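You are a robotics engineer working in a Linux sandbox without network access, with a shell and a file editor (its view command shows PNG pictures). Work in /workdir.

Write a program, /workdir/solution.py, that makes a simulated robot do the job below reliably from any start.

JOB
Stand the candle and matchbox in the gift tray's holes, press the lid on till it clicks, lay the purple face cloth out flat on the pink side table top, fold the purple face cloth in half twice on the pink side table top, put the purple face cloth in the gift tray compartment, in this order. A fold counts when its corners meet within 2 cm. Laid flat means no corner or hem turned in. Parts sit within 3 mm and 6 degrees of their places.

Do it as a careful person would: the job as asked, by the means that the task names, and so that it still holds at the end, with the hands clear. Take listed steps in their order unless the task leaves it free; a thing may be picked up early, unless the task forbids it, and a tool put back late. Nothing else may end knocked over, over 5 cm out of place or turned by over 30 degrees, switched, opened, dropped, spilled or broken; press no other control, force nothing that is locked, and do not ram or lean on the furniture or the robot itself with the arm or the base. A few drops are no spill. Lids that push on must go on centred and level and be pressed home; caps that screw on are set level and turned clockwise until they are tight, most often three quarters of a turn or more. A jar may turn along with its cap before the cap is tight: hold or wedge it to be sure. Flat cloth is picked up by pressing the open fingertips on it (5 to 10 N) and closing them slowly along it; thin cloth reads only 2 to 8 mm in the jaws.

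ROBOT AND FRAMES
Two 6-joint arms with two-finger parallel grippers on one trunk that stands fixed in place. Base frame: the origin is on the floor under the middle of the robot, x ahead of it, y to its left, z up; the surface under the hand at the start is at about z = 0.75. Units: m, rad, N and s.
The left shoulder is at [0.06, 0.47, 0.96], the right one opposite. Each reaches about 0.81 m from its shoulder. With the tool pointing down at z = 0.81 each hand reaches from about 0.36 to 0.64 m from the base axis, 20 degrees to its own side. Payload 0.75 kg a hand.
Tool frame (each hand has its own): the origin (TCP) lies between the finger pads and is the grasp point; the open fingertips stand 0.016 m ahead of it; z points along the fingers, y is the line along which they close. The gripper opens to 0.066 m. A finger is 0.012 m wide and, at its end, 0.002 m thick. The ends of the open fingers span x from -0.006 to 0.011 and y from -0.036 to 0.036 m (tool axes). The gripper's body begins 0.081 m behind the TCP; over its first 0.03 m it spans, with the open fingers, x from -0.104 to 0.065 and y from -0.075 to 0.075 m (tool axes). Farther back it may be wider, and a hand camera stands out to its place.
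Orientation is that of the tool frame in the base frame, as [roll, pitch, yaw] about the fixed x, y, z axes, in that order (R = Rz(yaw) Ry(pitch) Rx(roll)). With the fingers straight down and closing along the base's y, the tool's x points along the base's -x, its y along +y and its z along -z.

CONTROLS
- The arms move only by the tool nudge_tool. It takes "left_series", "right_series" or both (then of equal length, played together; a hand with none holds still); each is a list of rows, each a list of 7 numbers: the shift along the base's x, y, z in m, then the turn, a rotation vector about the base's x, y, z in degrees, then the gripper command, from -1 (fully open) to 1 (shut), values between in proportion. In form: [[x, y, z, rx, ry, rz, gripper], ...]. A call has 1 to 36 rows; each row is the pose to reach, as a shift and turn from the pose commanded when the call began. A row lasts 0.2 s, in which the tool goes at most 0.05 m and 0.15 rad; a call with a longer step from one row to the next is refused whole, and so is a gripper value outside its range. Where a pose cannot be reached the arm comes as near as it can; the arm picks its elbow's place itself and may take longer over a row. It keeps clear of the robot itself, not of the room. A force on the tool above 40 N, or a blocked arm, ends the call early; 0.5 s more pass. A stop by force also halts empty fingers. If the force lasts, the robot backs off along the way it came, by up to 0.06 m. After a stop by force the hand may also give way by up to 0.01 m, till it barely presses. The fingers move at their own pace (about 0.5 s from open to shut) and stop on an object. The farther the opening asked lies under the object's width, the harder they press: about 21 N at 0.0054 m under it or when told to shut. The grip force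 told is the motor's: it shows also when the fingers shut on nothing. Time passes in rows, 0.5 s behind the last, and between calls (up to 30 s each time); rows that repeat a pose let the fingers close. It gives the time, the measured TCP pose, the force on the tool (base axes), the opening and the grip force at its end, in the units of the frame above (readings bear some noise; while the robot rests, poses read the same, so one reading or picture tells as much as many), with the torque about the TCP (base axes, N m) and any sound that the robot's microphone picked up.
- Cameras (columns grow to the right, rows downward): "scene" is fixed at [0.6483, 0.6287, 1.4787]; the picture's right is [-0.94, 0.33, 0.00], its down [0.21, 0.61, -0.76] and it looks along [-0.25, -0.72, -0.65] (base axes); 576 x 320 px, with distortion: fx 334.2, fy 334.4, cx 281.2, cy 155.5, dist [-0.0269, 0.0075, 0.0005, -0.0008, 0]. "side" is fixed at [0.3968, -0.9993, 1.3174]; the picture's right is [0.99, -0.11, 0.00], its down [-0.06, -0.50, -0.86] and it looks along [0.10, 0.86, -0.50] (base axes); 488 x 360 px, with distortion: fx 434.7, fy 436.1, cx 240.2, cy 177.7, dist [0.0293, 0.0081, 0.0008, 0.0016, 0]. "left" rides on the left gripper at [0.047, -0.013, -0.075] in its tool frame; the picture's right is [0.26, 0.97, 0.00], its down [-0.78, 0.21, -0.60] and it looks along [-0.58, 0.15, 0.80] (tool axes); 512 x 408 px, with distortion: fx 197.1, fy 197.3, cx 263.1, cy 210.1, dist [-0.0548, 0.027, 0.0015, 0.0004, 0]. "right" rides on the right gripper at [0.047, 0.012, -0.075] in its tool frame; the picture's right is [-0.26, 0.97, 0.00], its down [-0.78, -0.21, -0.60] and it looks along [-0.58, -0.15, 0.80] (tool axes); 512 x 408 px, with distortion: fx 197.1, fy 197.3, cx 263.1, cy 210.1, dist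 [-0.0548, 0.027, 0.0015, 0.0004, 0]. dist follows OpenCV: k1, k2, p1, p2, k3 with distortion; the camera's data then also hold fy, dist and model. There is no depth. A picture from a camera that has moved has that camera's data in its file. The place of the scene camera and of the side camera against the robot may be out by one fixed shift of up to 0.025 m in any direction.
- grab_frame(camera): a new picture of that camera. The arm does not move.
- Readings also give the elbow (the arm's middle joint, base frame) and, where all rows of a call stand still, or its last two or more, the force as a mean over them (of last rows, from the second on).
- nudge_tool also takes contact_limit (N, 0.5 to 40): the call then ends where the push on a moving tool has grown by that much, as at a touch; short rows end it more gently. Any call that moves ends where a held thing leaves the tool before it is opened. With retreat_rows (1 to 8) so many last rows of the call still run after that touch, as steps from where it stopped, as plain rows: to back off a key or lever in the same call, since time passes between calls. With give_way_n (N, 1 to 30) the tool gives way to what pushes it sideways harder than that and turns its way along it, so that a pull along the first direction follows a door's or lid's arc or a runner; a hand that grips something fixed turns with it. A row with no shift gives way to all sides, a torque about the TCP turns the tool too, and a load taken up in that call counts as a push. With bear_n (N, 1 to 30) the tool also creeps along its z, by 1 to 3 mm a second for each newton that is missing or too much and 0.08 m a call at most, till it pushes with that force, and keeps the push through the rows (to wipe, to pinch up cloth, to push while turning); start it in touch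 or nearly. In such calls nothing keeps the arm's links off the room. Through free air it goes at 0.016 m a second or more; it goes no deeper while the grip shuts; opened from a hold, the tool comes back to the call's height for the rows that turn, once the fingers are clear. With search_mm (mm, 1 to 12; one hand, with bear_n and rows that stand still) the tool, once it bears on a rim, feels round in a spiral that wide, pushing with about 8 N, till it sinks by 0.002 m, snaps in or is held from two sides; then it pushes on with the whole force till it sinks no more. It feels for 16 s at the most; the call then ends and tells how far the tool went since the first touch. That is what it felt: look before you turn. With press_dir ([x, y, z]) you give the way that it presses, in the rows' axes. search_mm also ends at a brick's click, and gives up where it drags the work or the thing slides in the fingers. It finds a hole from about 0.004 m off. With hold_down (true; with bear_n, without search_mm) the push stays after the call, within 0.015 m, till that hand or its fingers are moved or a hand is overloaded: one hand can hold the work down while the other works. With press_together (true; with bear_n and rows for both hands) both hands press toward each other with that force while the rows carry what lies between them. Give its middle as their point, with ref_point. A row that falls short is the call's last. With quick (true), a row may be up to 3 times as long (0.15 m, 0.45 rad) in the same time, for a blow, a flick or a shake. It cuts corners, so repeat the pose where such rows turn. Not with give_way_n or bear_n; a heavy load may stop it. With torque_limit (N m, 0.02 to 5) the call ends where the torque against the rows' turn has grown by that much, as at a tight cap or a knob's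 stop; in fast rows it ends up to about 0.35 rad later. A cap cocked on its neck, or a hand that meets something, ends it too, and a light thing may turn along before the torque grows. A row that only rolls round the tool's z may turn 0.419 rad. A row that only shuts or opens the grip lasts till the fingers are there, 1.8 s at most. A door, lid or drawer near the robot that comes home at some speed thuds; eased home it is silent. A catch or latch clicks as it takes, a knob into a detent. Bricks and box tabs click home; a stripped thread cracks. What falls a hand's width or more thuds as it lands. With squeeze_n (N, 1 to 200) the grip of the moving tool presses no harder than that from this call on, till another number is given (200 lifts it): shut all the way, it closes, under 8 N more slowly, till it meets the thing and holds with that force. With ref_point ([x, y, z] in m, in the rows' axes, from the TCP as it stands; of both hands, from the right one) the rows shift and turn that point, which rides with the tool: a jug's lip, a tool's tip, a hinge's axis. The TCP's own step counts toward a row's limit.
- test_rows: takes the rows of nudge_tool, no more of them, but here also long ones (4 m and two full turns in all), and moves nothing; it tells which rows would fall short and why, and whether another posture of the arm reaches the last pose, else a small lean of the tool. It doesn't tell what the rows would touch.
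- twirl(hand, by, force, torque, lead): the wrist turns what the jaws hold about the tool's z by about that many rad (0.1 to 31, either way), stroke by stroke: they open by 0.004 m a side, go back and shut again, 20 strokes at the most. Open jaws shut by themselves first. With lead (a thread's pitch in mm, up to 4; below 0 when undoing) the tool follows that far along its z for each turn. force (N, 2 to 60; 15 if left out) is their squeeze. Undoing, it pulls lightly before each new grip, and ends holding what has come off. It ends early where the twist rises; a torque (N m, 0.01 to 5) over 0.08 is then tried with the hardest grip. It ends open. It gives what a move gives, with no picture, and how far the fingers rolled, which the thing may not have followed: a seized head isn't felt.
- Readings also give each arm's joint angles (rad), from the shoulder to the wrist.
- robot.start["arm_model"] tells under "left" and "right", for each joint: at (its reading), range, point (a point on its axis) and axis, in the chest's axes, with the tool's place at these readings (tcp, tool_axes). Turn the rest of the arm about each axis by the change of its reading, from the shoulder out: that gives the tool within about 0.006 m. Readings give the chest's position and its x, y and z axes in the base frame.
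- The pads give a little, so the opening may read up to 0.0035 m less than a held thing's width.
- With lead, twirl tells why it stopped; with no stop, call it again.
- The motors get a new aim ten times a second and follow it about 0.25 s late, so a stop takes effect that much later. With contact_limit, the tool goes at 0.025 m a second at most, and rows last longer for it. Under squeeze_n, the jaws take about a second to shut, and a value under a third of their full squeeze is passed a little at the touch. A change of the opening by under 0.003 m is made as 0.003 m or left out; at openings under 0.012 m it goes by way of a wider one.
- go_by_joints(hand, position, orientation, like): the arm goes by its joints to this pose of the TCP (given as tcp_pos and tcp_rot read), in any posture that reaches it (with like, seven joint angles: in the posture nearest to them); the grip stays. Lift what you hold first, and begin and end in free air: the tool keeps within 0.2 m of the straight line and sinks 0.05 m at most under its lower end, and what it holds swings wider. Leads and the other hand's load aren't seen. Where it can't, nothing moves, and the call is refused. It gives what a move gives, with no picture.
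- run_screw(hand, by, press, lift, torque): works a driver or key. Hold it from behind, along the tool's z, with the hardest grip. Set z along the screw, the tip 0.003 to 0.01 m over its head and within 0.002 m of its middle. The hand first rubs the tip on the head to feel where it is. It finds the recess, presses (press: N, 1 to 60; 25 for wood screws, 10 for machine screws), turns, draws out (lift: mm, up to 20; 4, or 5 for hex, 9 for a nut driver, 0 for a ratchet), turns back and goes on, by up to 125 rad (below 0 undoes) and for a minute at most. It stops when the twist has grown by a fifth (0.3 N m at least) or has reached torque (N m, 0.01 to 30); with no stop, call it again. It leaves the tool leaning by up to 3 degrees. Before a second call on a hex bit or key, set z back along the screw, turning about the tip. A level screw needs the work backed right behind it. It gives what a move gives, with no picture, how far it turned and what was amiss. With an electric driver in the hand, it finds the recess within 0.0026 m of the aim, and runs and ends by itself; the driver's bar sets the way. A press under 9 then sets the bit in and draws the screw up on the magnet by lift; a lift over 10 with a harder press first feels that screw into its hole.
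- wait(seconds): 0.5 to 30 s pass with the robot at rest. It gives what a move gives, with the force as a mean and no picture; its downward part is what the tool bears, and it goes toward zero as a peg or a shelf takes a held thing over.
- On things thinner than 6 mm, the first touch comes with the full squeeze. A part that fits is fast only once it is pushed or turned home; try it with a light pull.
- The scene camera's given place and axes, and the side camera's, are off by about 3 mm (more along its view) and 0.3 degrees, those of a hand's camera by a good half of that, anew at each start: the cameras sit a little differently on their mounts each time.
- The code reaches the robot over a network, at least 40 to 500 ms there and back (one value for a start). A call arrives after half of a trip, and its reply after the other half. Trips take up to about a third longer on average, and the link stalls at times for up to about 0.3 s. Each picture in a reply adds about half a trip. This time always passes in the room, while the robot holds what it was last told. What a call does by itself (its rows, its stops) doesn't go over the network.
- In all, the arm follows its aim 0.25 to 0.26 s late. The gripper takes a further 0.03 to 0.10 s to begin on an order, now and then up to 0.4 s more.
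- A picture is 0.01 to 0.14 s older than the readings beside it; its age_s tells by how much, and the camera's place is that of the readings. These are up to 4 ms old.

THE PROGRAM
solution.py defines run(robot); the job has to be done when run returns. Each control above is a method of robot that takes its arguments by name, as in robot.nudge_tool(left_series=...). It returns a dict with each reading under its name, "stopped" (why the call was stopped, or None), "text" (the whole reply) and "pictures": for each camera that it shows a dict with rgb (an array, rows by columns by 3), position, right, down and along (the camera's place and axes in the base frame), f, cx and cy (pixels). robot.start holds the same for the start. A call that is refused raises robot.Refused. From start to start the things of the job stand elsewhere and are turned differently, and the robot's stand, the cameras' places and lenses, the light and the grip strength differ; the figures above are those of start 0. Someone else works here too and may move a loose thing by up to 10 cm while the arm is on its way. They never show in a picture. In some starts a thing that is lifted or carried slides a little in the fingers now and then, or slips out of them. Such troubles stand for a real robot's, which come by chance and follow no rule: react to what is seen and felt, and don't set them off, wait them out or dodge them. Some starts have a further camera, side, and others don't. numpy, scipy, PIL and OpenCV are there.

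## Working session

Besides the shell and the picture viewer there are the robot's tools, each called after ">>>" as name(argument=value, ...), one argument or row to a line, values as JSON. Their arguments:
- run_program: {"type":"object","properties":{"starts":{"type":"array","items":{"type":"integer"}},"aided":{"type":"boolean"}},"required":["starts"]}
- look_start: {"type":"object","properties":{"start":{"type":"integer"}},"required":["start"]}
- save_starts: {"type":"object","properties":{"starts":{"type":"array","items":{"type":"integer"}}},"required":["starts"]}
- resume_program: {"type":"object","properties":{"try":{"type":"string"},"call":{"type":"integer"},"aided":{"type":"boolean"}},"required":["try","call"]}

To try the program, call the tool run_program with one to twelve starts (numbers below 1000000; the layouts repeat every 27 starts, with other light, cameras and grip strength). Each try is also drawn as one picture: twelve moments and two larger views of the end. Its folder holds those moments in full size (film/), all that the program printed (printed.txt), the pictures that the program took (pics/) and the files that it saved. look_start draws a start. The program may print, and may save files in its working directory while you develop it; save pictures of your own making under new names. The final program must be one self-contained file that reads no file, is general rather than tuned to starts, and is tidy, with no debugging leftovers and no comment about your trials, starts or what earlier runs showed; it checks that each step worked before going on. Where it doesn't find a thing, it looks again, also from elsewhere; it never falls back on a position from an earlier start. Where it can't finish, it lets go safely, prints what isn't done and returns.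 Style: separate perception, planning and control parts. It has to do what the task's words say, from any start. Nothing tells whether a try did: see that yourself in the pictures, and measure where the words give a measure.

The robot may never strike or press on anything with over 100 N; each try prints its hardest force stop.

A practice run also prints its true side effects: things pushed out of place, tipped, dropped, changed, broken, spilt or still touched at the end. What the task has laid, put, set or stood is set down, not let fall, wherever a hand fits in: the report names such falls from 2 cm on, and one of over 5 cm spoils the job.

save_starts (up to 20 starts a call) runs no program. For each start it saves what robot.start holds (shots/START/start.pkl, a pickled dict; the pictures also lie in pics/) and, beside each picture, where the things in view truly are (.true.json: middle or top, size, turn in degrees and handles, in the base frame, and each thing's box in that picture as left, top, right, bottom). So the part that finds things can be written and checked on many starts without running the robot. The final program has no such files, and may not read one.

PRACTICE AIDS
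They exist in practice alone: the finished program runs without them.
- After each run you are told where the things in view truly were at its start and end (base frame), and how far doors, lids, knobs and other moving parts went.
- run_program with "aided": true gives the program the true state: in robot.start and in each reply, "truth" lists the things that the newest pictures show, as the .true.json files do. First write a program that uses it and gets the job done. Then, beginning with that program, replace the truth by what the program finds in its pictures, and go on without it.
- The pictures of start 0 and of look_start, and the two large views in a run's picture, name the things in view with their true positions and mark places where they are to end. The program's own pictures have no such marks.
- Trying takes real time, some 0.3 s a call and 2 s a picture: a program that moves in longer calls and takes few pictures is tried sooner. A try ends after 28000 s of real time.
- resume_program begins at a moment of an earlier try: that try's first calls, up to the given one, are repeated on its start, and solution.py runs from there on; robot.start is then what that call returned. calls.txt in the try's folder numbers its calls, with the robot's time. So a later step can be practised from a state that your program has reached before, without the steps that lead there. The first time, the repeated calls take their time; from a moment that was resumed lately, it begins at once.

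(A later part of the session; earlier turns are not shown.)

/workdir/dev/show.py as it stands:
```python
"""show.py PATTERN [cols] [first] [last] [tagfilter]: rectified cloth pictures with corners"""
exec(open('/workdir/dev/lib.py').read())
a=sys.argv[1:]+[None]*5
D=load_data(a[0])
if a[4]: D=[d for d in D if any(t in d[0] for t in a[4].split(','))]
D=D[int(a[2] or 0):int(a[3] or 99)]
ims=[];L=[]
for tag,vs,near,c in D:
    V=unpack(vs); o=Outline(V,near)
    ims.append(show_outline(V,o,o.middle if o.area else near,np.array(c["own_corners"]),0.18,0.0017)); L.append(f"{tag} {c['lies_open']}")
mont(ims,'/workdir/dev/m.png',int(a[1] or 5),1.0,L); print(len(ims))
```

>>> run_program(
  starts=[0,1,2,3,4,8],
  aided=true,
)

```text
start 0: the program ran to its end; ended at 928 s after 455 calls; force stops 0; side effects: none; picture: runs/015_start0/film.png
truly, at the start (base frame, m): lavender tin candle middle [0.584, -0.228, 0.776], turned -41.0 degrees; teal matchbox middle [0.33, -0.478, 0.768], turned 66.0 degrees; gold tin lid middle [0.432, -0.414, 0.758], turned -152.0 degrees; purple face cloth middle [0.615, -0.498, 0.77], its own corners [[0.635, -0.425, 0.756], [0.559, -0.487, 0.753], [0.598, -0.641, 0.753], [0.712, -0.435, 0.754]], 36% lying open; pink side table top top [0.533, -0.058, 0.75], turned -90.0 degrees; gift tray compartment top [0.412, -0.141, 0.755], turned -90.0 degrees; wooden gift tray middle [0.412, -0.18, 0.762], turned -90.0 degrees; toy frog middle [0.702, 0.053, 0.814], turned -104.0 degrees
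truly, at the end (base frame, m): lavender tin candle middle [0.584, -0.228, 0.776], turned -41.0 degrees; teal matchbox middle [0.33, -0.478, 0.768], turned 66.0 degrees; gold tin lid middle [0.432, -0.414, 0.758], turned -152.0 degrees; purple face cloth middle [0.367, 0.069, 0.762], its own corners [[0.297, 0.012, 0.767], [0.308, 0.007, 0.758], [0.326, -0.005, 0.76], [0.303, -0.013, 0.753]], 29% lying open; pink side table top top [0.533, -0.058, 0.75], turned -90.0 degrees; gift tray compartment top [0.412, -0.141, 0.755], turned -90.0 degrees; wooden gift tray middle [0.412, -0.18, 0.762], turned -90.0 degrees; toy frog middle [0.702, 0.053, 0.814], turned -104.0 degrees
truly, parts that move: clear craft case lid turns from 0 (shut) to 170 (open) degrees: -0 at the start, -0 to -0 on the way, -0 at the end; upper organiser drawer slides from 0 (shut) to 62 (open) mm: 0 at the start, 0 to 0 on the way, 0 at the end; bright pink case lid turns from 0 (shut) to 170 (open) degrees: 0 at the start, 0 to 0 on the way, 0 at the end; pale pink case lid turns from 0 (shut) to 170 (open) degrees: 0 at the start, 0 to 0 on the way, 0 at the end; lower organiser drawer slides from 0 (shut) to 62 (open) mm: 0 at the start, 0 to 0 on the way, 0 at the end; pink table drawer slides from 0 (shut) to 210 (open) mm: 0 at the start, 0 to 0 on the way, 0 at the end
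calls 455 real 1746

start 1: the program ran to its end; ended at 453 s after 245 calls; force stops 0; side effects: face cloth on the floor; picture: runs/015_start1/film.png
truly, at the start (base frame, m): lavender tin candle middle [0.589, -0.046, 0.776], turned 149.0 degrees; teal matchbox middle [0.445, -0.405, 0.768], turned -145.0 degrees; gold tin lid middle [0.367, -0.4, 0.758], turned 74.0 degrees; purple face cloth middle [0.598, -0.505, 0.77], its own corners [[0.608, -0.43, 0.754], [0.541, -0.504, 0.753], [0.6, -0.647, 0.753], [0.687, -0.429, 0.754]], 34% lying open; pink side table top top [0.533, -0.058, 0.75], turned -90.0 degrees; gift tray compartment top [0.412, -0.141, 0.755], turned -90.0 degrees; pink glass bead middle [0.444, 0.567, 0.757], turned -50.0 degrees; curled wax shaving middle [0.415, 0.586, 0.751], turned 45.0 degrees; curled wax shaving middle [0.405, 0.567, 0.751], turned 0.0 degrees; curled wax shaving middle [0.421, 0.58, 0.751], turned 47.0 degrees; curled wax shaving middle [0.419, 0.566, 0.751], turned 38.0 degrees; curled wax shaving middle [0.413, 0.597, 0.751], turned 50.0 degrees; curled wax shaving middle [0.388, 0.568, 0.751], turned 105.0 degrees; curled wax shaving middle [0.377, 0.579, 0.751], turned -2.0 degrees; curled wax shaving middle [0.379, 0.568, 0.751], turned 81.0 degrees; green resin bow middle [0.444, 0.593, 0.752], turned -110.0 degrees
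truly, at the end (base frame, m): lavender tin candle middle [0.622, -0.054, 0.776], turned 171.0 degrees; teal matchbox middle [0.445, -0.405, 0.768], turned -145.0 degrees; gold tin lid middle [0.367, -0.4, 0.758], turned 74.0 degrees; purple face cloth middle [0.234, 0.147, 0.019], its own corners [[0.142, 0.207, 0.004], [0.308, 0.017, 0.009], [0.191, 0.072, 0.055], [0.235, 0.313, 0.003]], 33% lying open; pink side table top top [0.533, -0.058, 0.75], turned -90.0 degrees; gift tray compartment top [0.413, -0.156, 0.755], turned -89.0 degrees; wooden gift tray middle [0.414, -0.195, 0.762], turned -89.0 degrees; toy frog middle [0.702, 0.053, 0.814], turned -104.0 degrees
truly, parts that move: clear craft case lid turns from 0 (shut) to 170 (open) degrees: -0 at the start, -0 to -0 on the way, -0 at the end; upper organiser drawer slides from 0 (shut) to 62 (open) mm: 0 at the start, 0 to 0 on the way, 0 at the end; bright pink case lid turns from 0 (shut) to 170 (open) degrees: 0 at the start, 0 to 0 on the way, 0 at the end; pale pink case lid turns from 0 (shut) to 170 (open) degrees: 0 at the start, 0 to 0 on the way, 0 at the end; lower organiser drawer slides from 0 (shut) to 62 (open) mm: 0 at the start, 0 to 0 on the way, 0 at the end; pink table drawer slides from 0 (shut) to 210 (open) mm: 0 at the start, 0 to 0 on the way, 0 at the end
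Traceback (most recent call last):
  File "solution.py", line 1465, in run
    _main(spy)
    ~~~~~^^^^^
  File "solution.py", line 1420, in run
    if not cw.second_fold(order(cw, o.box())): note('FOLD2 failed', cw.SECOND); continue
           ~~~~~~~~~~~~~~^^^^^^^^^^^^^^^^^^^^
  File "solution.py", line 1331, in second_fold
    self.hover([pinch])
    ~~~~~~~~~~^^^^^^^^^
  File "solution.py", line 1112, in hover
    hands.gap.update({pinch.side: pinch.gap for pinch in pinches})
                      ^^^^^^^^^^
AttributeError: 'NoneType' object has no attribute 'side'

calls 245 real 854

start 2: the program ran to its end; ended at 375 s after 235 calls; force stops 0; side effects: bead bag was pushed out of place; picture: runs/015_start2/film.png
truly, at the start (base frame, m): lavender tin candle middle [0.577, -0.106, 0.776], turned 156.0 degrees; teal matchbox middle [0.417, -0.405, 0.768], turned 165.0 degrees; gold tin lid middle [0.588, -0.258, 0.758], turned 160.0 degrees; purple face cloth middle [0.511, -0.474, 0.771], its own corners [[0.517, -0.407, 0.753], [0.452, -0.481, 0.753], [0.551, -0.613, 0.753], [0.572, -0.386, 0.754]], 33% lying open; pink side table top top [0.533, -0.058, 0.75], turned -90.0 degrees; gift tray compartment top [0.412, -0.141, 0.755], turned -90.0 degrees; wooden gift tray middle [0.412, -0.18, 0.762], turned -90.0 degrees; toy frog middle [0.702, 0.053, 0.814], turned -104.0 degrees; toy mouse middle [0.708, 0.104, 0.803], turned -104.0 degrees; toy crab middle [0.698, 0.176, 0.797], turned -98.0 degrees; toy duck middle [0.71, 0.138, 0.792], turned -98.0 degrees; toy lamb middle [0.698, 0.212, 0.796], turned -98.0 degrees; toy owl middle [0.762, 0.051, 0.846], turned -104.0 degrees; toy pig middle [0.761, 0.099, 0.847],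 turned -104.0 degrees; pink bauble middle [0.655, 0.28, 0.785], turned -90.0 degrees; clear display stand middle [0.734, 0.126, 0.783], turned -90.0 degrees
truly, at the end (base frame, m): lavender tin candle middle [0.434, -0.195, 0.783], turned 128.0 degrees; teal matchbox middle [0.417, -0.405, 0.768], turned 165.0 degrees; gold tin lid middle [0.586, -0.294, 0.758], turned 145.0 degrees; purple face cloth middle [0.411, 0.152, 0.754], its own corners [[0.275, 0.288, 0.756], [0.548, 0.284, 0.753], [0.535, 0.014, 0.763], [0.292, 0.015, 0.763]], 95% lying open; pink side table top top [0.533, -0.058, 0.75], turned -90.0 degrees; gift tray compartment top [0.364, -0.151, 0.755], turned -77.0 degrees; pink bauble middle [0.655, 0.28, 0.785], turned -90.0 degrees; boxed eraser middle [0.656, 0.356, 0.782], turned -94.0 degrees; clear craft case lid middle [0.681, 0.341, 0.82], turned to -0.0 degrees (shut 0.0, open 170.0); small film bag middle [0.406, 0.032, 0.746]; clear craft case middle [0.694, 0.341, 0.82], turned -90.0 degrees; toy lamb middle [0.698, 0.212, 0.796], turned -98.0 degrees; bright pink case lid middle [0.718, 0.296, 0.847], turned to 0.0 degrees (shut 0.0, open 170.0); toy frog middle [0.702, 0.053, 0.814], turned -104.0 degrees; toy crab middle [0.698, 0.176, 0.797], turned -98.0 degrees; bright pink case middle [0.73, 0.296, 0.846], turned -90.0 degrees
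truly, parts that move: pink table drawer slides from 0 (shut) to 210 (open) mm: 0 at the start, 0 to 0 on the way, 0 at the end; clear craft case lid turns from 0 (shut) to 170 (open) degrees: -0 at the start, -0 to -0 on the way, -0 at the end; upper organiser drawer slides from 0 (shut) to 62 (open) mm: 0 at the start, 0 to 0 on the way, 0 at the end; bright pink case lid turns from 0 (shut) to 170 (open) degrees: 0 at the start, 0 to 0 on the way, 0 at the end; tweezers leaf turns from 6 (shut) to 0 (open) degrees: -0 at the start, -0 to -0 on the way, -0 at the end; pale pink case lid turns from 0 (shut) to 170 (open) degrees: 0 at the start, 0 to 0 on the way, 0 at the end; lower organiser drawer slides from 0 (shut) to 62 (open) mm: 0 at the start, 0 to 0 on the way, 0 at the end
Traceback (most recent call last):
  File "solution.py", line 1465, in run
    _main(spy)
    ~~~~~^^^^^
  File "solution.py", line 1412, in run
    corners = cw.flatten(); T0 = _T(); idx = [np.argmin(np.linalg.norm(T0[:, :2] - c, axis=1)) for c in corners]
  File "solution.py", line 1284, in flatten
    raise Unfinished("the cloth does not lie flat")
<run_path>.Unfinished: the cloth does not lie flat

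calls 235 real 1498

start 3: the program ran to its end; ended at 504 s after 274 calls; force stops 0; side effects: none; picture: runs/015_start3/film.png
truly, at the start (base frame, m): lavender tin candle middle [0.609, -0.122, 0.776], turned 155.0 degrees; teal matchbox middle [0.446, -0.404, 0.768], turned 56.0 degrees; gold tin lid middle [0.616, -0.286, 0.758], turned 146.0 degrees; purple face cloth middle [0.622, -0.488, 0.771], its own corners [[0.595, -0.413, 0.756], [0.572, -0.511, 0.753], [0.69, -0.614, 0.753], [0.663, -0.389, 0.754]], 33% lying open; pink side table top top [0.533, -0.058, 0.75], turned -90.0 degrees; gift tray compartment top [0.412, -0.141, 0.755], turned -90.0 degrees; wooden gift tray middle [0.412, -0.18, 0.762], turned -90.0 degrees; toy frog middle [0.702, 0.053, 0.814], turned -104.0 degrees; toy mouse middle [0.708, 0.104, 0.803], turned -104.0 degrees; toy crab middle [0.698, 0.176, 0.797], turned -98.0 degrees; toy duck middle [0.71, 0.138, 0.792], turned -98.0 degrees; toy owl middle [0.762, 0.051, 0.846], turned -104.0 degrees; toy lamb middle [0.698, 0.212, 0.796], turned -98.0 degrees; toy pig middle [0.761, 0.099, 0.847], turned -104.0 degrees; clear display stand middle [0.734, 0.126, 0.783], turned -90.0 degrees; pink bauble middle [0.655, 0.28, 0.785], turned -90.0 degrees
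truly, at the end (base frame, m): lavender tin candle middle [0.626, -0.119, 0.776], turned 151.0 degrees; teal matchbox middle [0.446, -0.404, 0.768], turned 56.0 degrees; gold tin lid middle [0.616, -0.286, 0.758], turned 146.0 degrees; purple face cloth middle [0.48, 0.202, 0.757], its own corners [[0.364, 0.218, 0.753], [0.546, 0.017, 0.76], [0.351, 0.193, 0.756], [0.543, 0.385, 0.753]], 50% lying open; pink side table top top [0.533, -0.058, 0.75], turned -90.0 degrees; gift tray compartment top [0.404, -0.14, 0.755], turned -88.0 degrees; boxed eraser middle [0.656, 0.356, 0.782], turned -94.0 degrees; teal mini stamp middle [0.663, 0.399, 0.782], turned -90.0 degrees; clear craft case lid middle [0.681, 0.341, 0.82], turned to -0.0 degrees (shut 0.0, open 170.0); upper organiser drawer middle [0.666, 0.477, 0.816], slid to 0.0 (shut 0.0, open 0.062); pink bauble middle [0.655, 0.28, 0.785], turned -90.0 degrees; clear craft case middle [0.694, 0.341, 0.82], turned -90.0 degrees; small film bag middle [0.493, 0.506, 0.752]; snow globe middle [0.669, 0.475, 0.894], turned -90.0 degrees; toy frog middle [0.702, 0.053, 0.814], turned -104.0 degrees; pale pink case lid middle [0.718, 0.382, 0.842], turned to 0.0 degrees (shut 0.0, open 170.0)
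truly, parts that move: clear craft case lid turns from 0 (shut) to 170 (open) degrees: -0 at the start, -0 to -0 on the way, -0 at the end; upper organiser drawer slides from 0 (shut) to 62 (open) mm: 0 at the start, 0 to 0 on the way, 0 at the end; tweezers leaf turns from 6 (shut) to 0 (open) degrees: -0 at the start, -0 to -0 on the way, -0 at the end; bright pink case lid turns from 0 (shut) to 170 (open) degrees: 0 at the start, 0 to 0 on the way, 0 at the end; pink table drawer slides from 0 (shut) to 210 (open) mm: 0 at the start, 0 to 0 on the way, 0 at the end; pale pink case lid turns from 0 (shut) to 170 (open) degrees: 0 at the start, 0 to 0 on the way, 0 at the end; lower organiser drawer slides from 0 (shut) to 62 (open) mm: 0 at the start, 0 to 0 on the way, 0 at the end
Traceback (most recent call last):
  File "solution.py", line 1465, in run
    _main(spy)
    ~~~~~^^^^^
  File "solution.py", line 1412, in run
    corners = cw.flatten(); T0 = _T(); idx = [np.argmin(np.linalg.norm(T0[:, :2] - c, axis=1)) for c in corners]
  File "solution.py", line 1284, in flatten
    raise Unfinished("the cloth does not lie flat")
<run_path>.Unfinished: the cloth does not lie flat

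calls 274 real 965

start 4: the program ran to its end; ended at 603 s after 377 calls; force stops 0; side effects: none; picture: runs/015_start4/film.png
truly, at the start (base frame, m): lavender tin candle middle [0.646, -0.11, 0.776], turned 77.0 degrees; teal matchbox middle [0.366, -0.434, 0.768], turned -150.0 degrees; gold tin lid middle [0.599, -0.24, 0.758], turned -166.0 degrees; purple face cloth middle [0.55, -0.515, 0.772], its own corners [[0.561, -0.436, 0.757], [0.497, -0.514, 0.753], [0.554, -0.656, 0.753], [0.638, -0.444, 0.755]], 33% lying open; pink side table top top [0.533, -0.058, 0.75], turned -90.0 degrees; gift tray compartment top [0.412, -0.141, 0.755], turned -90.0 degrees; wooden gift tray middle [0.412, -0.18, 0.762], turned -90.0 degrees; toy frog middle [0.702, 0.053, 0.814], turned -104.0 degrees; toy mouse middle [0.708, 0.104, 0.803], turned -104.0 degrees; toy duck middle [0.71, 0.138, 0.792], turned -98.0 degrees; toy crab middle [0.698, 0.176, 0.797], turned -98.0 degrees; toy owl middle [0.762, 0.051, 0.846], turned -104.0 degrees; toy pig middle [0.761, 0.099, 0.847], turned -104.0 degrees; toy lamb middle [0.698, 0.212, 0.796], turned -98.0 degrees; clear display stand middle [0.734, 0.126, 0.783], turned -90.0 degrees; pink bauble middle [0.655, 0.28, 0.785], turned -90.0 degrees
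truly, at the end (base frame, m): lavender tin candle middle [0.646, -0.11, 0.776], turned 77.0 degrees; teal matchbox middle [0.366, -0.434, 0.768], turned -150.0 degrees; gold tin lid middle [0.599, -0.24, 0.758], turned -166.0 degrees; purple face cloth middle [0.324, 0.028, 0.765], its own corners [[0.241, -0.017, 0.746], [0.235, -0.004, 0.741], [0.255, 0.016, 0.789], [0.252, -0.03, 0.756]], 25% lying open; pink side table top top [0.533, -0.058, 0.75], turned -90.0 degrees; gift tray compartment top [0.413, -0.144, 0.755], turned -90.0 degrees; wooden gift tray middle [0.413, -0.183, 0.762], turned -90.0 degrees; toy frog middle [0.702, 0.053, 0.814], turned -104.0 degrees
truly, parts that move: clear craft case lid turns from 0 (shut) to 170 (open) degrees: -0 at the start, -0 to -0 on the way, -0 at the end; upper organiser drawer slides from 0 (shut) to 62 (open) mm: 0 at the start, 0 to 0 on the way, 0 at the end; bright pink case lid turns from 0 (shut) to 170 (open) degrees: 0 at the start, 0 to 0 on the way, 0 at the end; lower organiser drawer slides from 0 (shut) to 62 (open) mm: 0 at the start, 0 to 0 on the way, 0 at the end; pale pink case lid turns from 0 (shut) to 170 (open) degrees: 0 at the start, 0 to 0 on the way, 0 at the end; pink table drawer slides from 0 (shut) to 210 (open) mm: 0 at the start, 0 to 0 on the way, 0 at the end; tweezers leaf turns from 6 (shut) to 0 (open) degrees: -0 at the start, -0 to -0 on the way, -0 at the end
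calls 377 real 1219

start 8: the program ran to its end; ended at 701 s after 422 calls; force stops 0; side effects: none; picture: runs/015_start8/film.png
truly, at the start (base frame, m): lavender tin candle middle [0.396, -0.38, 0.776], turned -14.0 degrees; teal matchbox middle [0.302, -0.418, 0.768], turned 175.0 degrees; gold tin lid middle [0.561, -0.233, 0.758], turned -83.0 degrees; purple face cloth middle [0.542, -0.493, 0.773], its own corners [[0.547, -0.416, 0.753], [0.497, -0.501, 0.753], [0.57, -0.63, 0.753], [0.622, -0.419, 0.755]], 32% lying open; pink side table top top [0.483, -0.058, 0.75], turned -90.0 degrees; gift tray compartment top [0.362, -0.141, 0.755], turned -90.0 degrees; wooden gift tray middle [0.362, -0.18, 0.762], turned -90.0 degrees; toy frog middle [0.652, 0.053, 0.814], turned -104.0 degrees; toy mouse middle [0.658, 0.104, 0.803], turned -104.0 degrees; toy duck middle [0.66, 0.138, 0.792], turned -98.0 degrees; toy owl middle [0.712, 0.051, 0.846], turned -104.0 degrees; toy crab middle [0.648, 0.176, 0.797], turned -98.0 degrees; toy pig middle [0.711, 0.099, 0.847], turned -104.0 degrees; clear display stand middle [0.684, 0.126, 0.783], turned -90.0 degrees; toy lamb middle [0.648, 0.212, 0.796], turned -98.0 degrees; toy chick middle [0.712, 0.148, 0.847], turned -104.0 degrees
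truly, at the end (base frame, m): lavender tin candle middle [0.396, -0.38, 0.776], turned -14.0 degrees; teal matchbox middle [0.302, -0.418, 0.768], turned 175.0 degrees; gold tin lid middle [0.561, -0.233, 0.758], turned -83.0 degrees; purple face cloth middle [0.297, 0.03, 0.766], its own corners [[0.267, 0.057, 0.779], [0.222, 0.002, 0.794], [0.223, -0.019, 0.758], [0.219, -0.014, 0.753]], 23% lying open; pink side table top top [0.483, -0.058, 0.75], turned -90.0 degrees; gift tray compartment top [0.362, -0.141, 0.755], turned -90.0 degrees; wooden gift tray middle [0.362, -0.18, 0.762], turned -90.0 degrees; toy frog middle [0.652, 0.053, 0.814], turned -104.0 degrees
truly, parts that move: clear craft case lid turns from 0 (shut) to 170 (open) degrees: -0 at the start, -0 to -0 on the way, -0 at the end; bright pink case lid turns from 0 (shut) to 170 (open) degrees: 0 at the start, 0 to 0 on the way, 0 at the end; pale pink case lid turns from 0 (shut) to 170 (open) degrees: 0 at the start, 0 to 0 on the way, 0 at the end; upper organiser drawer slides from 0 (shut) to 62 (open) mm: 0 at the start, 0 to 0 on the way, 0 at the end; pink table drawer slides from 0 (shut) to 210 (open) mm: 0 at the start, 0 to 0 on the way, 0 at the end; tweezers leaf turns from 6 (shut) to 0 (open) degrees: -0 at the start, -0 to -0 on the way, -0 at the end; lower organiser drawer slides from 0 (shut) to 62 (open) mm: 0 at the start, 0 to 0 on the way, 0 at the end
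calls 422 real 1403
```

```bash
cd /workdir; for s in 0 1 2 3 4 8; do echo == $s; grep -E "^(SURVEY|CLOSE|STRETCH|LOST|FLAT|FOLD)" runs/015_start$s/trace.txt | cut -c1-170 | sed 's/array//g; s/np.float64//g; s/\. / /g; s/  */ /g' | awk '/^SURVEY/{printf "\nS %s %s %s %s", $2,$3,$4,$5; next} /^CLOSE/{printf " | %s c%s %s %s %s %s %s", substr($2,1,1),$4,$5,$6,$7,$8,$9; next} /^STRETCH/{printf " | span %s", $NF; next} {printf "\n%s", $0}'; echo; done
```

```text
== 0

S survey 1 0.36 0.807 | r c2 [ 8 -1.] (([ 5.,
S survey 1 0.22 0.815 | r c0 [ 49 -35.] None lean
S survey 1 0.35 0.804 | l c1 [ 4 -2.] (([ 5.,
S survey 1 0.38 0.786 | r c0 [-49 74.] (([-68., 66.]), (12.2)) | l c3 [ 6 -95.] (([ 3., | span 224.]
S survey 2 0.49 0.785 | l c3 [4 3.] (([8., 1.]), (2.2))
S survey 1 0.53 0.79 | r c2 [ 5 -0.] (([ 1., | l c1 [ 11 -41.] (([ 11., | span 198.]
S survey 3 1.0 0.767
FLAT 113 1.0 [10 3 5 1 5 3 5 -4.] | r c2 [5 1.] (([-2., -2.]), (2.1)) | l c1 [7 7.] (([0., 1.]), (1.5))
S f1 0.5 0 3
FOLD1 137 (0.5, 0.014, 0, 0.045) gap [-12 3 -3 -25 -7 4.] slid [-24 4 -6 -9.]
S f2 along 0 2
FOLD2 153 along (0.5, 0.014, 0, 0.045) gap [ 7 104 49 31 107 38.] slid [ 5 -77 6 -80.]
S survey 2 0.22 0.809 | l c0 [-90 -21.] (([-92., -20.]), (5.3))
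S survey 1 0.3 0.812 | l c3 [ 5 -0.] (([4., 1.]),
S survey 1 0.45 0.788 | l c0 [-29 -43.] (([-28., -41.]), (5.0))
S survey 1 0.38 0.807 | l c0 [ 5 -0.] (([ 4.,
S survey 1 0.34 0.79 | r c0 [ 1 -2.] (([6., 1.]), | l c2 [-33 -26.] (([-47., -20.]), (8.0)) | span 355.]
S survey 1 0.52 0.779 | r c0 [-5 5.] None lean 0.64 | l c2 [ -1 -14.] (([-3., -2.]), | span 355.]
S survey 1 0.53 0.774 | r c0 [-4 0.] (([-21., -17.]), (10.8)) | l c2 [-6 -8.] (([-2., -2.]), (8.0)) | span 355.]
S survey 2 0.54 0.77 | l c1 [ 3 -1.] (([ 3.,
S survey 1 0.36 0.778 | l c0 [-117 -5.] (([-116., 3.]), (4.0))
S survey 1 0.34 0.81 | r c3 [79 7.] (([82., -2.]), (2.6))
S survey 2 0.3 0.815 | l c3 [ 3 -1.] (([ 5.,
S survey 1 0.43 0.805 | r c3 [4 3.] None lean 0.48 | l c1 [ 21 -67.] (([ 25., | span 331.]
S survey 2 0.79 0.772 | r c2 [ 2 -0.] (([ 4., | l c1 [ 0 -4.] (([ 4., | span 235.]
S survey 2 1.0 0.761
FLAT 419 1.0 [ 5 -1 3 2 3 -5 3 -1.] | r c2 [3 2.] None lean 0.6 | l c1 [ 6 -7.] (([-4., 4.]),
S f1 1.0 0 2
FOLD1 441 (1.0, 0.014, 0, 0.045) gap [ 23 7 10 9 -12 12.] slid [ 6 0 -27 -9.]
S f2 across 0 1
FOLD2 455 across (1.0, 0.014, 0, 0.045) gap [-18 12 -2 -6 25 14.] slid [ 8 -24 8 -23.]
== 1

S survey 1 0.34 0.808 | r c2 [3 4.] (([1., 4.]), (9.3))
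S survey 1 0.25 0.842 | l c3 [ 53 -71.] (([ 33.,
S survey 1 0.34 0.799 | l c1 [ 72 -41.] (([ 72.,
S survey 1 0.33 0.796 | r c1 [94 24.] None lean 0.08 | l c3 [ 8 10.] (([11., 15.]), | span 229.]
S survey 1 0.85 0.77 | r c2 [-0 5.] (([ 0., -1.]), | l c3 [-2 5.] (([-7., 2.]), (3.1)) | span 239.]
S survey 2 1.0 0.768
FLAT 99 1.0 [ 3 2 1 7 -6 -3 3 3.] | r c2 [1 7.] (([-6., 4.]), (9.2)) | l c3 [ 1 -13.] (([-10., 3.]),
S f1 0.5 0.035 3
FOLD1 123 (0.5, 0.014, 0.035, 0.03) gap [-26 4 -1 -40 0 -2.] slid [-19 5 -2 -4.]
S f2 along 0.035 2
FOLD2 139 along (0.5, 0.014, 0.035, 0.03) gap [ 5 77 39 12 85 27.] slid [ -4 -103 0 -107.]
S survey 2 0.21 0.822 | l c0 [-127 -25.] (([-129., -20.]), (10.5))
S survey 1 0.27 0.792 | r c3 [-57 44.] None lean 0.52
S survey 1 0.29 0.825 | l c1 [-2 -4.] (([-1., -1.]), (2.6))
S survey 1 0.33 0.807 | r c1 [15 9.] (([19., 4.]), (5.4)) | l c0 [-3 -4.] (([-5., 0.]), (6.3)) | span 236.]
S survey 2 0.97 0.762
FLAT 208 0.97 [ 3 -1 6 2 1 -4 2 -2.] | r c1 [6 2.] (([-4., -3.]), (3.3))
FOLD1 failed (1.0, 0.014, 0.035, 0.03)
S survey 2 0.99 0.76
FLAT 221 0.99 [ 2 -1 3 -0 1 -3 1 -1.] | r c1 [ 3 -0.] (([-4., -0.]), | l c0 [ 6 -8.] (([-1., -1.]),
S f1 0.0 0.035 3
FOLD1 245 (0.0, 0.014, 0.035, 0.03) gap [ 117 -55 -46 -93 -106 1.] slid [-79 61 -52 27.]
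== 2

S survey 1 0.33 0.809 | r c3 [4 1.] (([ 3., -1.]),
S survey 2 0.34 0.796 | r c2 [1 2.] None lean 0.52
S survey 2 0.35 0.8 | r c2 [-5 -1.] None lean 0.32
S survey 2 0.35 0.798 | r c2 [1 1.] None lean 0.28
S survey 2 0.34 0.803 | r c2 [3 2.] None lean 0.24
S survey 2 0.34 0.801 | l c2 [5 1.] (([-4., -7.]), (3.4))
S survey 1 0.41 0.792 | r c2 [9 2.] None lean 0.4 | l c0 [ 29 -51.] (([ 24., | span 359.]
S survey 3 0.38 0.793 | l c0 [-45 32.] None lean 0.44
S survey 2 0.36 0.819 | r c0 [39 -5.] None lean 0.12
S survey 1 0.37 0.834 | r c0 [5 2.] (([6., 2.]), (2.0))
S survey 1 0.32 0.823 | l c0 [ 3 -2.] (([ 5.,
S survey 2 0.45 0.794 | r c2 [ 24 -25.] None lean | l c1 [ 63 -83.] None lean
S survey 2 0.56 0.802 | r c2 [ 2 -5.] (([-4., -5.]),
S survey 2 0.51 0.809 | r c2 [14 1.] (([ 1., -6.]), | l c1 [11 -9.] (([ 4., -5.]), | span 247.]
== 3

S survey 1 0.33 0.809 | r c3 [10 2.] (([7., 4.]), (2.2))
S survey 2 0.33 0.803 | r c2 [-10 16.] None lean 0.12
S survey 1 0.34 0.802 | l c1 [ -0 -19.] None lean
S survey 2 0.36 0.801 | l c0 [-4 7.] (([-5., 6.]), (1.4))
S survey 1 0.45 0.805 | r c0 [0 8.] None lean 0.04 | l c2 [-2 9.] (([-1., 8.]), (2.4)) | span 355.]
S survey 1 0.6 0.781 | l c2 [ 45 -22.] (([ 46.,
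S survey 1 0.43 0.793 | r c1 [-0 10.] None lean 0.4
S survey 2 0.23 0.815 | l c0 [-5 12.] (([ 4., -6.]),
S survey 1 0.33 0.793 | r c1 [51 36.] (([36., 31.]), (16.8)) | l c2 [ 63 -50.] None lean | span 223.]
S survey 1 0.46 0.792 | r c1 [-53 22.] None lean 0.48
S survey 2 0.47 0.787 | r c1 [-82 12.] None lean 0.44 | l c2 [-63 9.] (([-62., 10.]), (3.4)) | span 256.]
S survey 1 0.48 0.792 | l c1 [1 6.] (([0., 5.]), (1.4))
S survey 1 0.44 0.804 | r c1 [2 4.] (([ 2., -0.]), | l c3 [ 22 -18.] (([ 18., | span 358.]
S survey 1 0.62 0.773 | r c1 [-0 13.] None lean 0.6 | l c3 [-9 1.] (([-3., 3.]), (4.9)) | span 356.]
== 4

S survey 1 0.33 0.808 | r c3 [ 5 -6.] (([-2., -4.]),
S survey 3 0.39 0.799 | l c1 [ 74 -90.] (([ 65.,
S survey 1 0.32 0.803 | l c0 [ 19 -50.] None lean
S survey 1 0.39 0.791 | r c0 [3 2.] None lean 0.48 | l c3 [ 3 -2.] (([ 1., | span 241.]
S survey 3 1.0 0.76
FLAT 79 1.0 [ 3 -2 4 -3 4 -11 5 -5.] | r c0 [ 4 -3.] (([-1., -8.]), | l c3 [ 7 -13.] (([-5., -5.]),
S f1 0.0 0 2
FOLD1 101 (0.0, 0.014, 0, 0.045) gap [ 2 13 51 -14 -33 12.] slid [ -2 -2 -27 -18.]
S f2 along 0 2
FOLD2 117 along (0.0, 0.014, 0, 0.045) gap [ -3 0 10 68 122 92.] slid [ 22 -60 -3 -79.]
S survey 2 0.21 0.814 | l c2 [-37 5.] (([-38., 7.]), (5.9))
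S survey 1 0.27 0.802 | l c1 [ 2 -7.] (([-2., -9.]),
S survey 1 0.36 0.807 | r c1 [5 4.] (([ 8., -15.]), | l c2 [-28 -9.] (([-27., -10.]), (11.0)) | span 354.]
S survey 1 0.8 0.772 | r c2 [ 2 -6.] None lean | l c3 [ -5 -10.] (([ 4., | span 252.]
S survey 2 1.0 0.766
FLAT 208 1.0 [ 5 -2 5 -6 2 -12 7 -2.] | r c2 [ 5 -6.] (([-9., -8.]), | l c3 [ 6 -12.] (([-5., -2.]),
S f1 0.5 0 3
FOLD1 232 (0.5, 0.014, 0, 0.045) gap [-14 7 4 -16 -16 -13.] slid [ -7 3 -30 -6.]
S f2 across 0 2
FOLD2 248 across (0.5, 0.014, 0, 0.045) gap [ 7 12 23 9 28 20.] slid [ -6 -14 -5 -14.]
S survey 2 0.27 0.786 | l c0 [-123 -114.] (([-126., -112.]), (2.0))
S survey 2 0.32 0.788 | l c1 [ 3 -4.] (([-5., -4.]),
S survey 1 0.43 0.788 | r c1 [3 2.] (([ 4., -4.]), | l c3 [-37 79.] (([-35., 84.]), (1.4)) | span 311.]
S survey 1 0.56 0.788 | r c0 [ 2 -2.] (([ 1., | l c3 [ 0 -9.] (([ 2., | span 261.]
S survey 2 1.0 0.76
FLAT 339 1.0 [ 2 -3 2 -6 3 -11 4 -4.] | r c0 [ 2 -6.] (([-0., -9.]), | l c3 [ 10 -22.] (([ 1.,
S f1 1.0 0 2
FOLD1 361 (1.0, 0.014, 0, 0.045) gap [ 7 -8 5 -24 -16 18.] slid [-12 4 11 0.]
S f2 along 0 2
FOLD2 377 along (1.0, 0.014, 0, 0.045) gap [ 11 -13 10 20 20 48.] slid [-19 -58 -20 -63.]
== 8

S survey 1 0.32 0.811 | r c3 [-2 -5.] (([-3., -3.]), (1.9))
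S survey 2 0.37 0.818 | r c2 [-11 -17.] (([-15., -30.]), (10.8))
S survey 1 0.27 0.807 | r c3 [ 26 -44.] (([ 23.,
S survey 1 0.28 0.8 | l c3 [-2 -0.] (([ 0., -3.]),
S survey 1 0.45 0.793 | r c3 [ 0 -1.] (([ 1., | l c0 [-1 -2.] (([ 2., -4.]), | span 243.]
S survey 2 1.0 0.764
FLAT 86 1.0 [-3 -2 -1 4 2 -7 1 1.] | r c3 [-1 4.] None lean 0.44 | l c0 [ 6 -13.] (([ 1.,
S f1 1.0 0 2
FOLD1 108 (1.0, 0.014, 0, 0.045) gap [ 17 -12 8 -18 -20 13.] slid [-21 16 17 9.]
S f2 along 0 2
FOLD2 124 along (1.0, 0.014, 0, 0.045) gap [ 7 97 32 78 91 39.] slid [-16 -70 -16 -72.]
S survey 2 0.24 0.807 | l c0 [ -7 -42.] None lean
S survey 1 0.24 0.822 | l c1 [-1 1.] (([0., 0.]), (1.8))
S survey 1 0.42 0.792 | r c1 [ 6 -0.] None lean | l c3 [111 -14.] (([112., -19.]), (5.3)) | span 326.]
S survey 1 0.84 0.77 | r c2 [ 0 -1.] None lean | l c3 [-3 -6.] (([ 4., -5.]), | span 249.]
S survey 2 1.0 0.763
FLAT 214 1.0 [-2 -3 -1 1 1 -5 2 1.] | r c2 [-1 1.] (([-20., -7.]), (5.9)) | l c3 [ 7 -10.] (([-1., -7.]),
S f1 0.0 0 2
FOLD1 236 (0.0, 0.014, 0, 0.045) gap [ 2 7 9 -17 -17 11.] slid [-12 -3 -19 -12.]
S f2 across 0 1
FOLD2 250 across (0.0, 0.014, 0, 0.045) gap [-6 25 11 6 39 20.] slid [ 3 -27 2 -27.]
S survey 1 0.29 0.784 | l c0 [-129 -120.] (([-130., -121.]), (3.1))
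S survey 1 0.32 0.802 | l c1 [ 0 -3.] (([ 1.,
S survey 1 0.44 0.797 | r c1 [2 0.] (([ 4., -6.]), | l c3 [ 9 -44.] (([ 10., | span 349.]
S survey 1 0.63 0.78 | l c3 [ 1 -4.] (([ 3.,
S survey 1 0.37 0.792 | r c3 [0 2.] (([ 9., -16.]), | l c1 [ 77 -93.] (([ 79., | span 305.]
S survey 2 0.96 0.77 | r c2 [-1 -1.] (([ 2., -7.]), | l c1 [ -8 -13.] (([ -0., | span 238.]
S survey 2 1.0 0.762
FLAT 382 1.0 [-0 -0 -2 3 4 -4 4 2.] | r c2 [-2 3.] (([-7., -5.]), (9.1)) | l c1 [ 7 -6.] (([-12., -2.]),
S f1 0.5 0 3
FOLD1 406 (0.5, 0.014, 0, 0.045) gap [ 3 -5 8 -27 -23 9.] slid [-15 7 -23 -8.]
S f2 along 0 2
FOLD2 422 along (0.5, 0.014, 0, 0.045) gap [-1 21 36 48 71 26.] slid [ 1 -55 2 -55.]
```

```bash
cd /workdir; python3 dev/show.py '015*' 6 0 24 ' f1, f2'
```

```text
19
```

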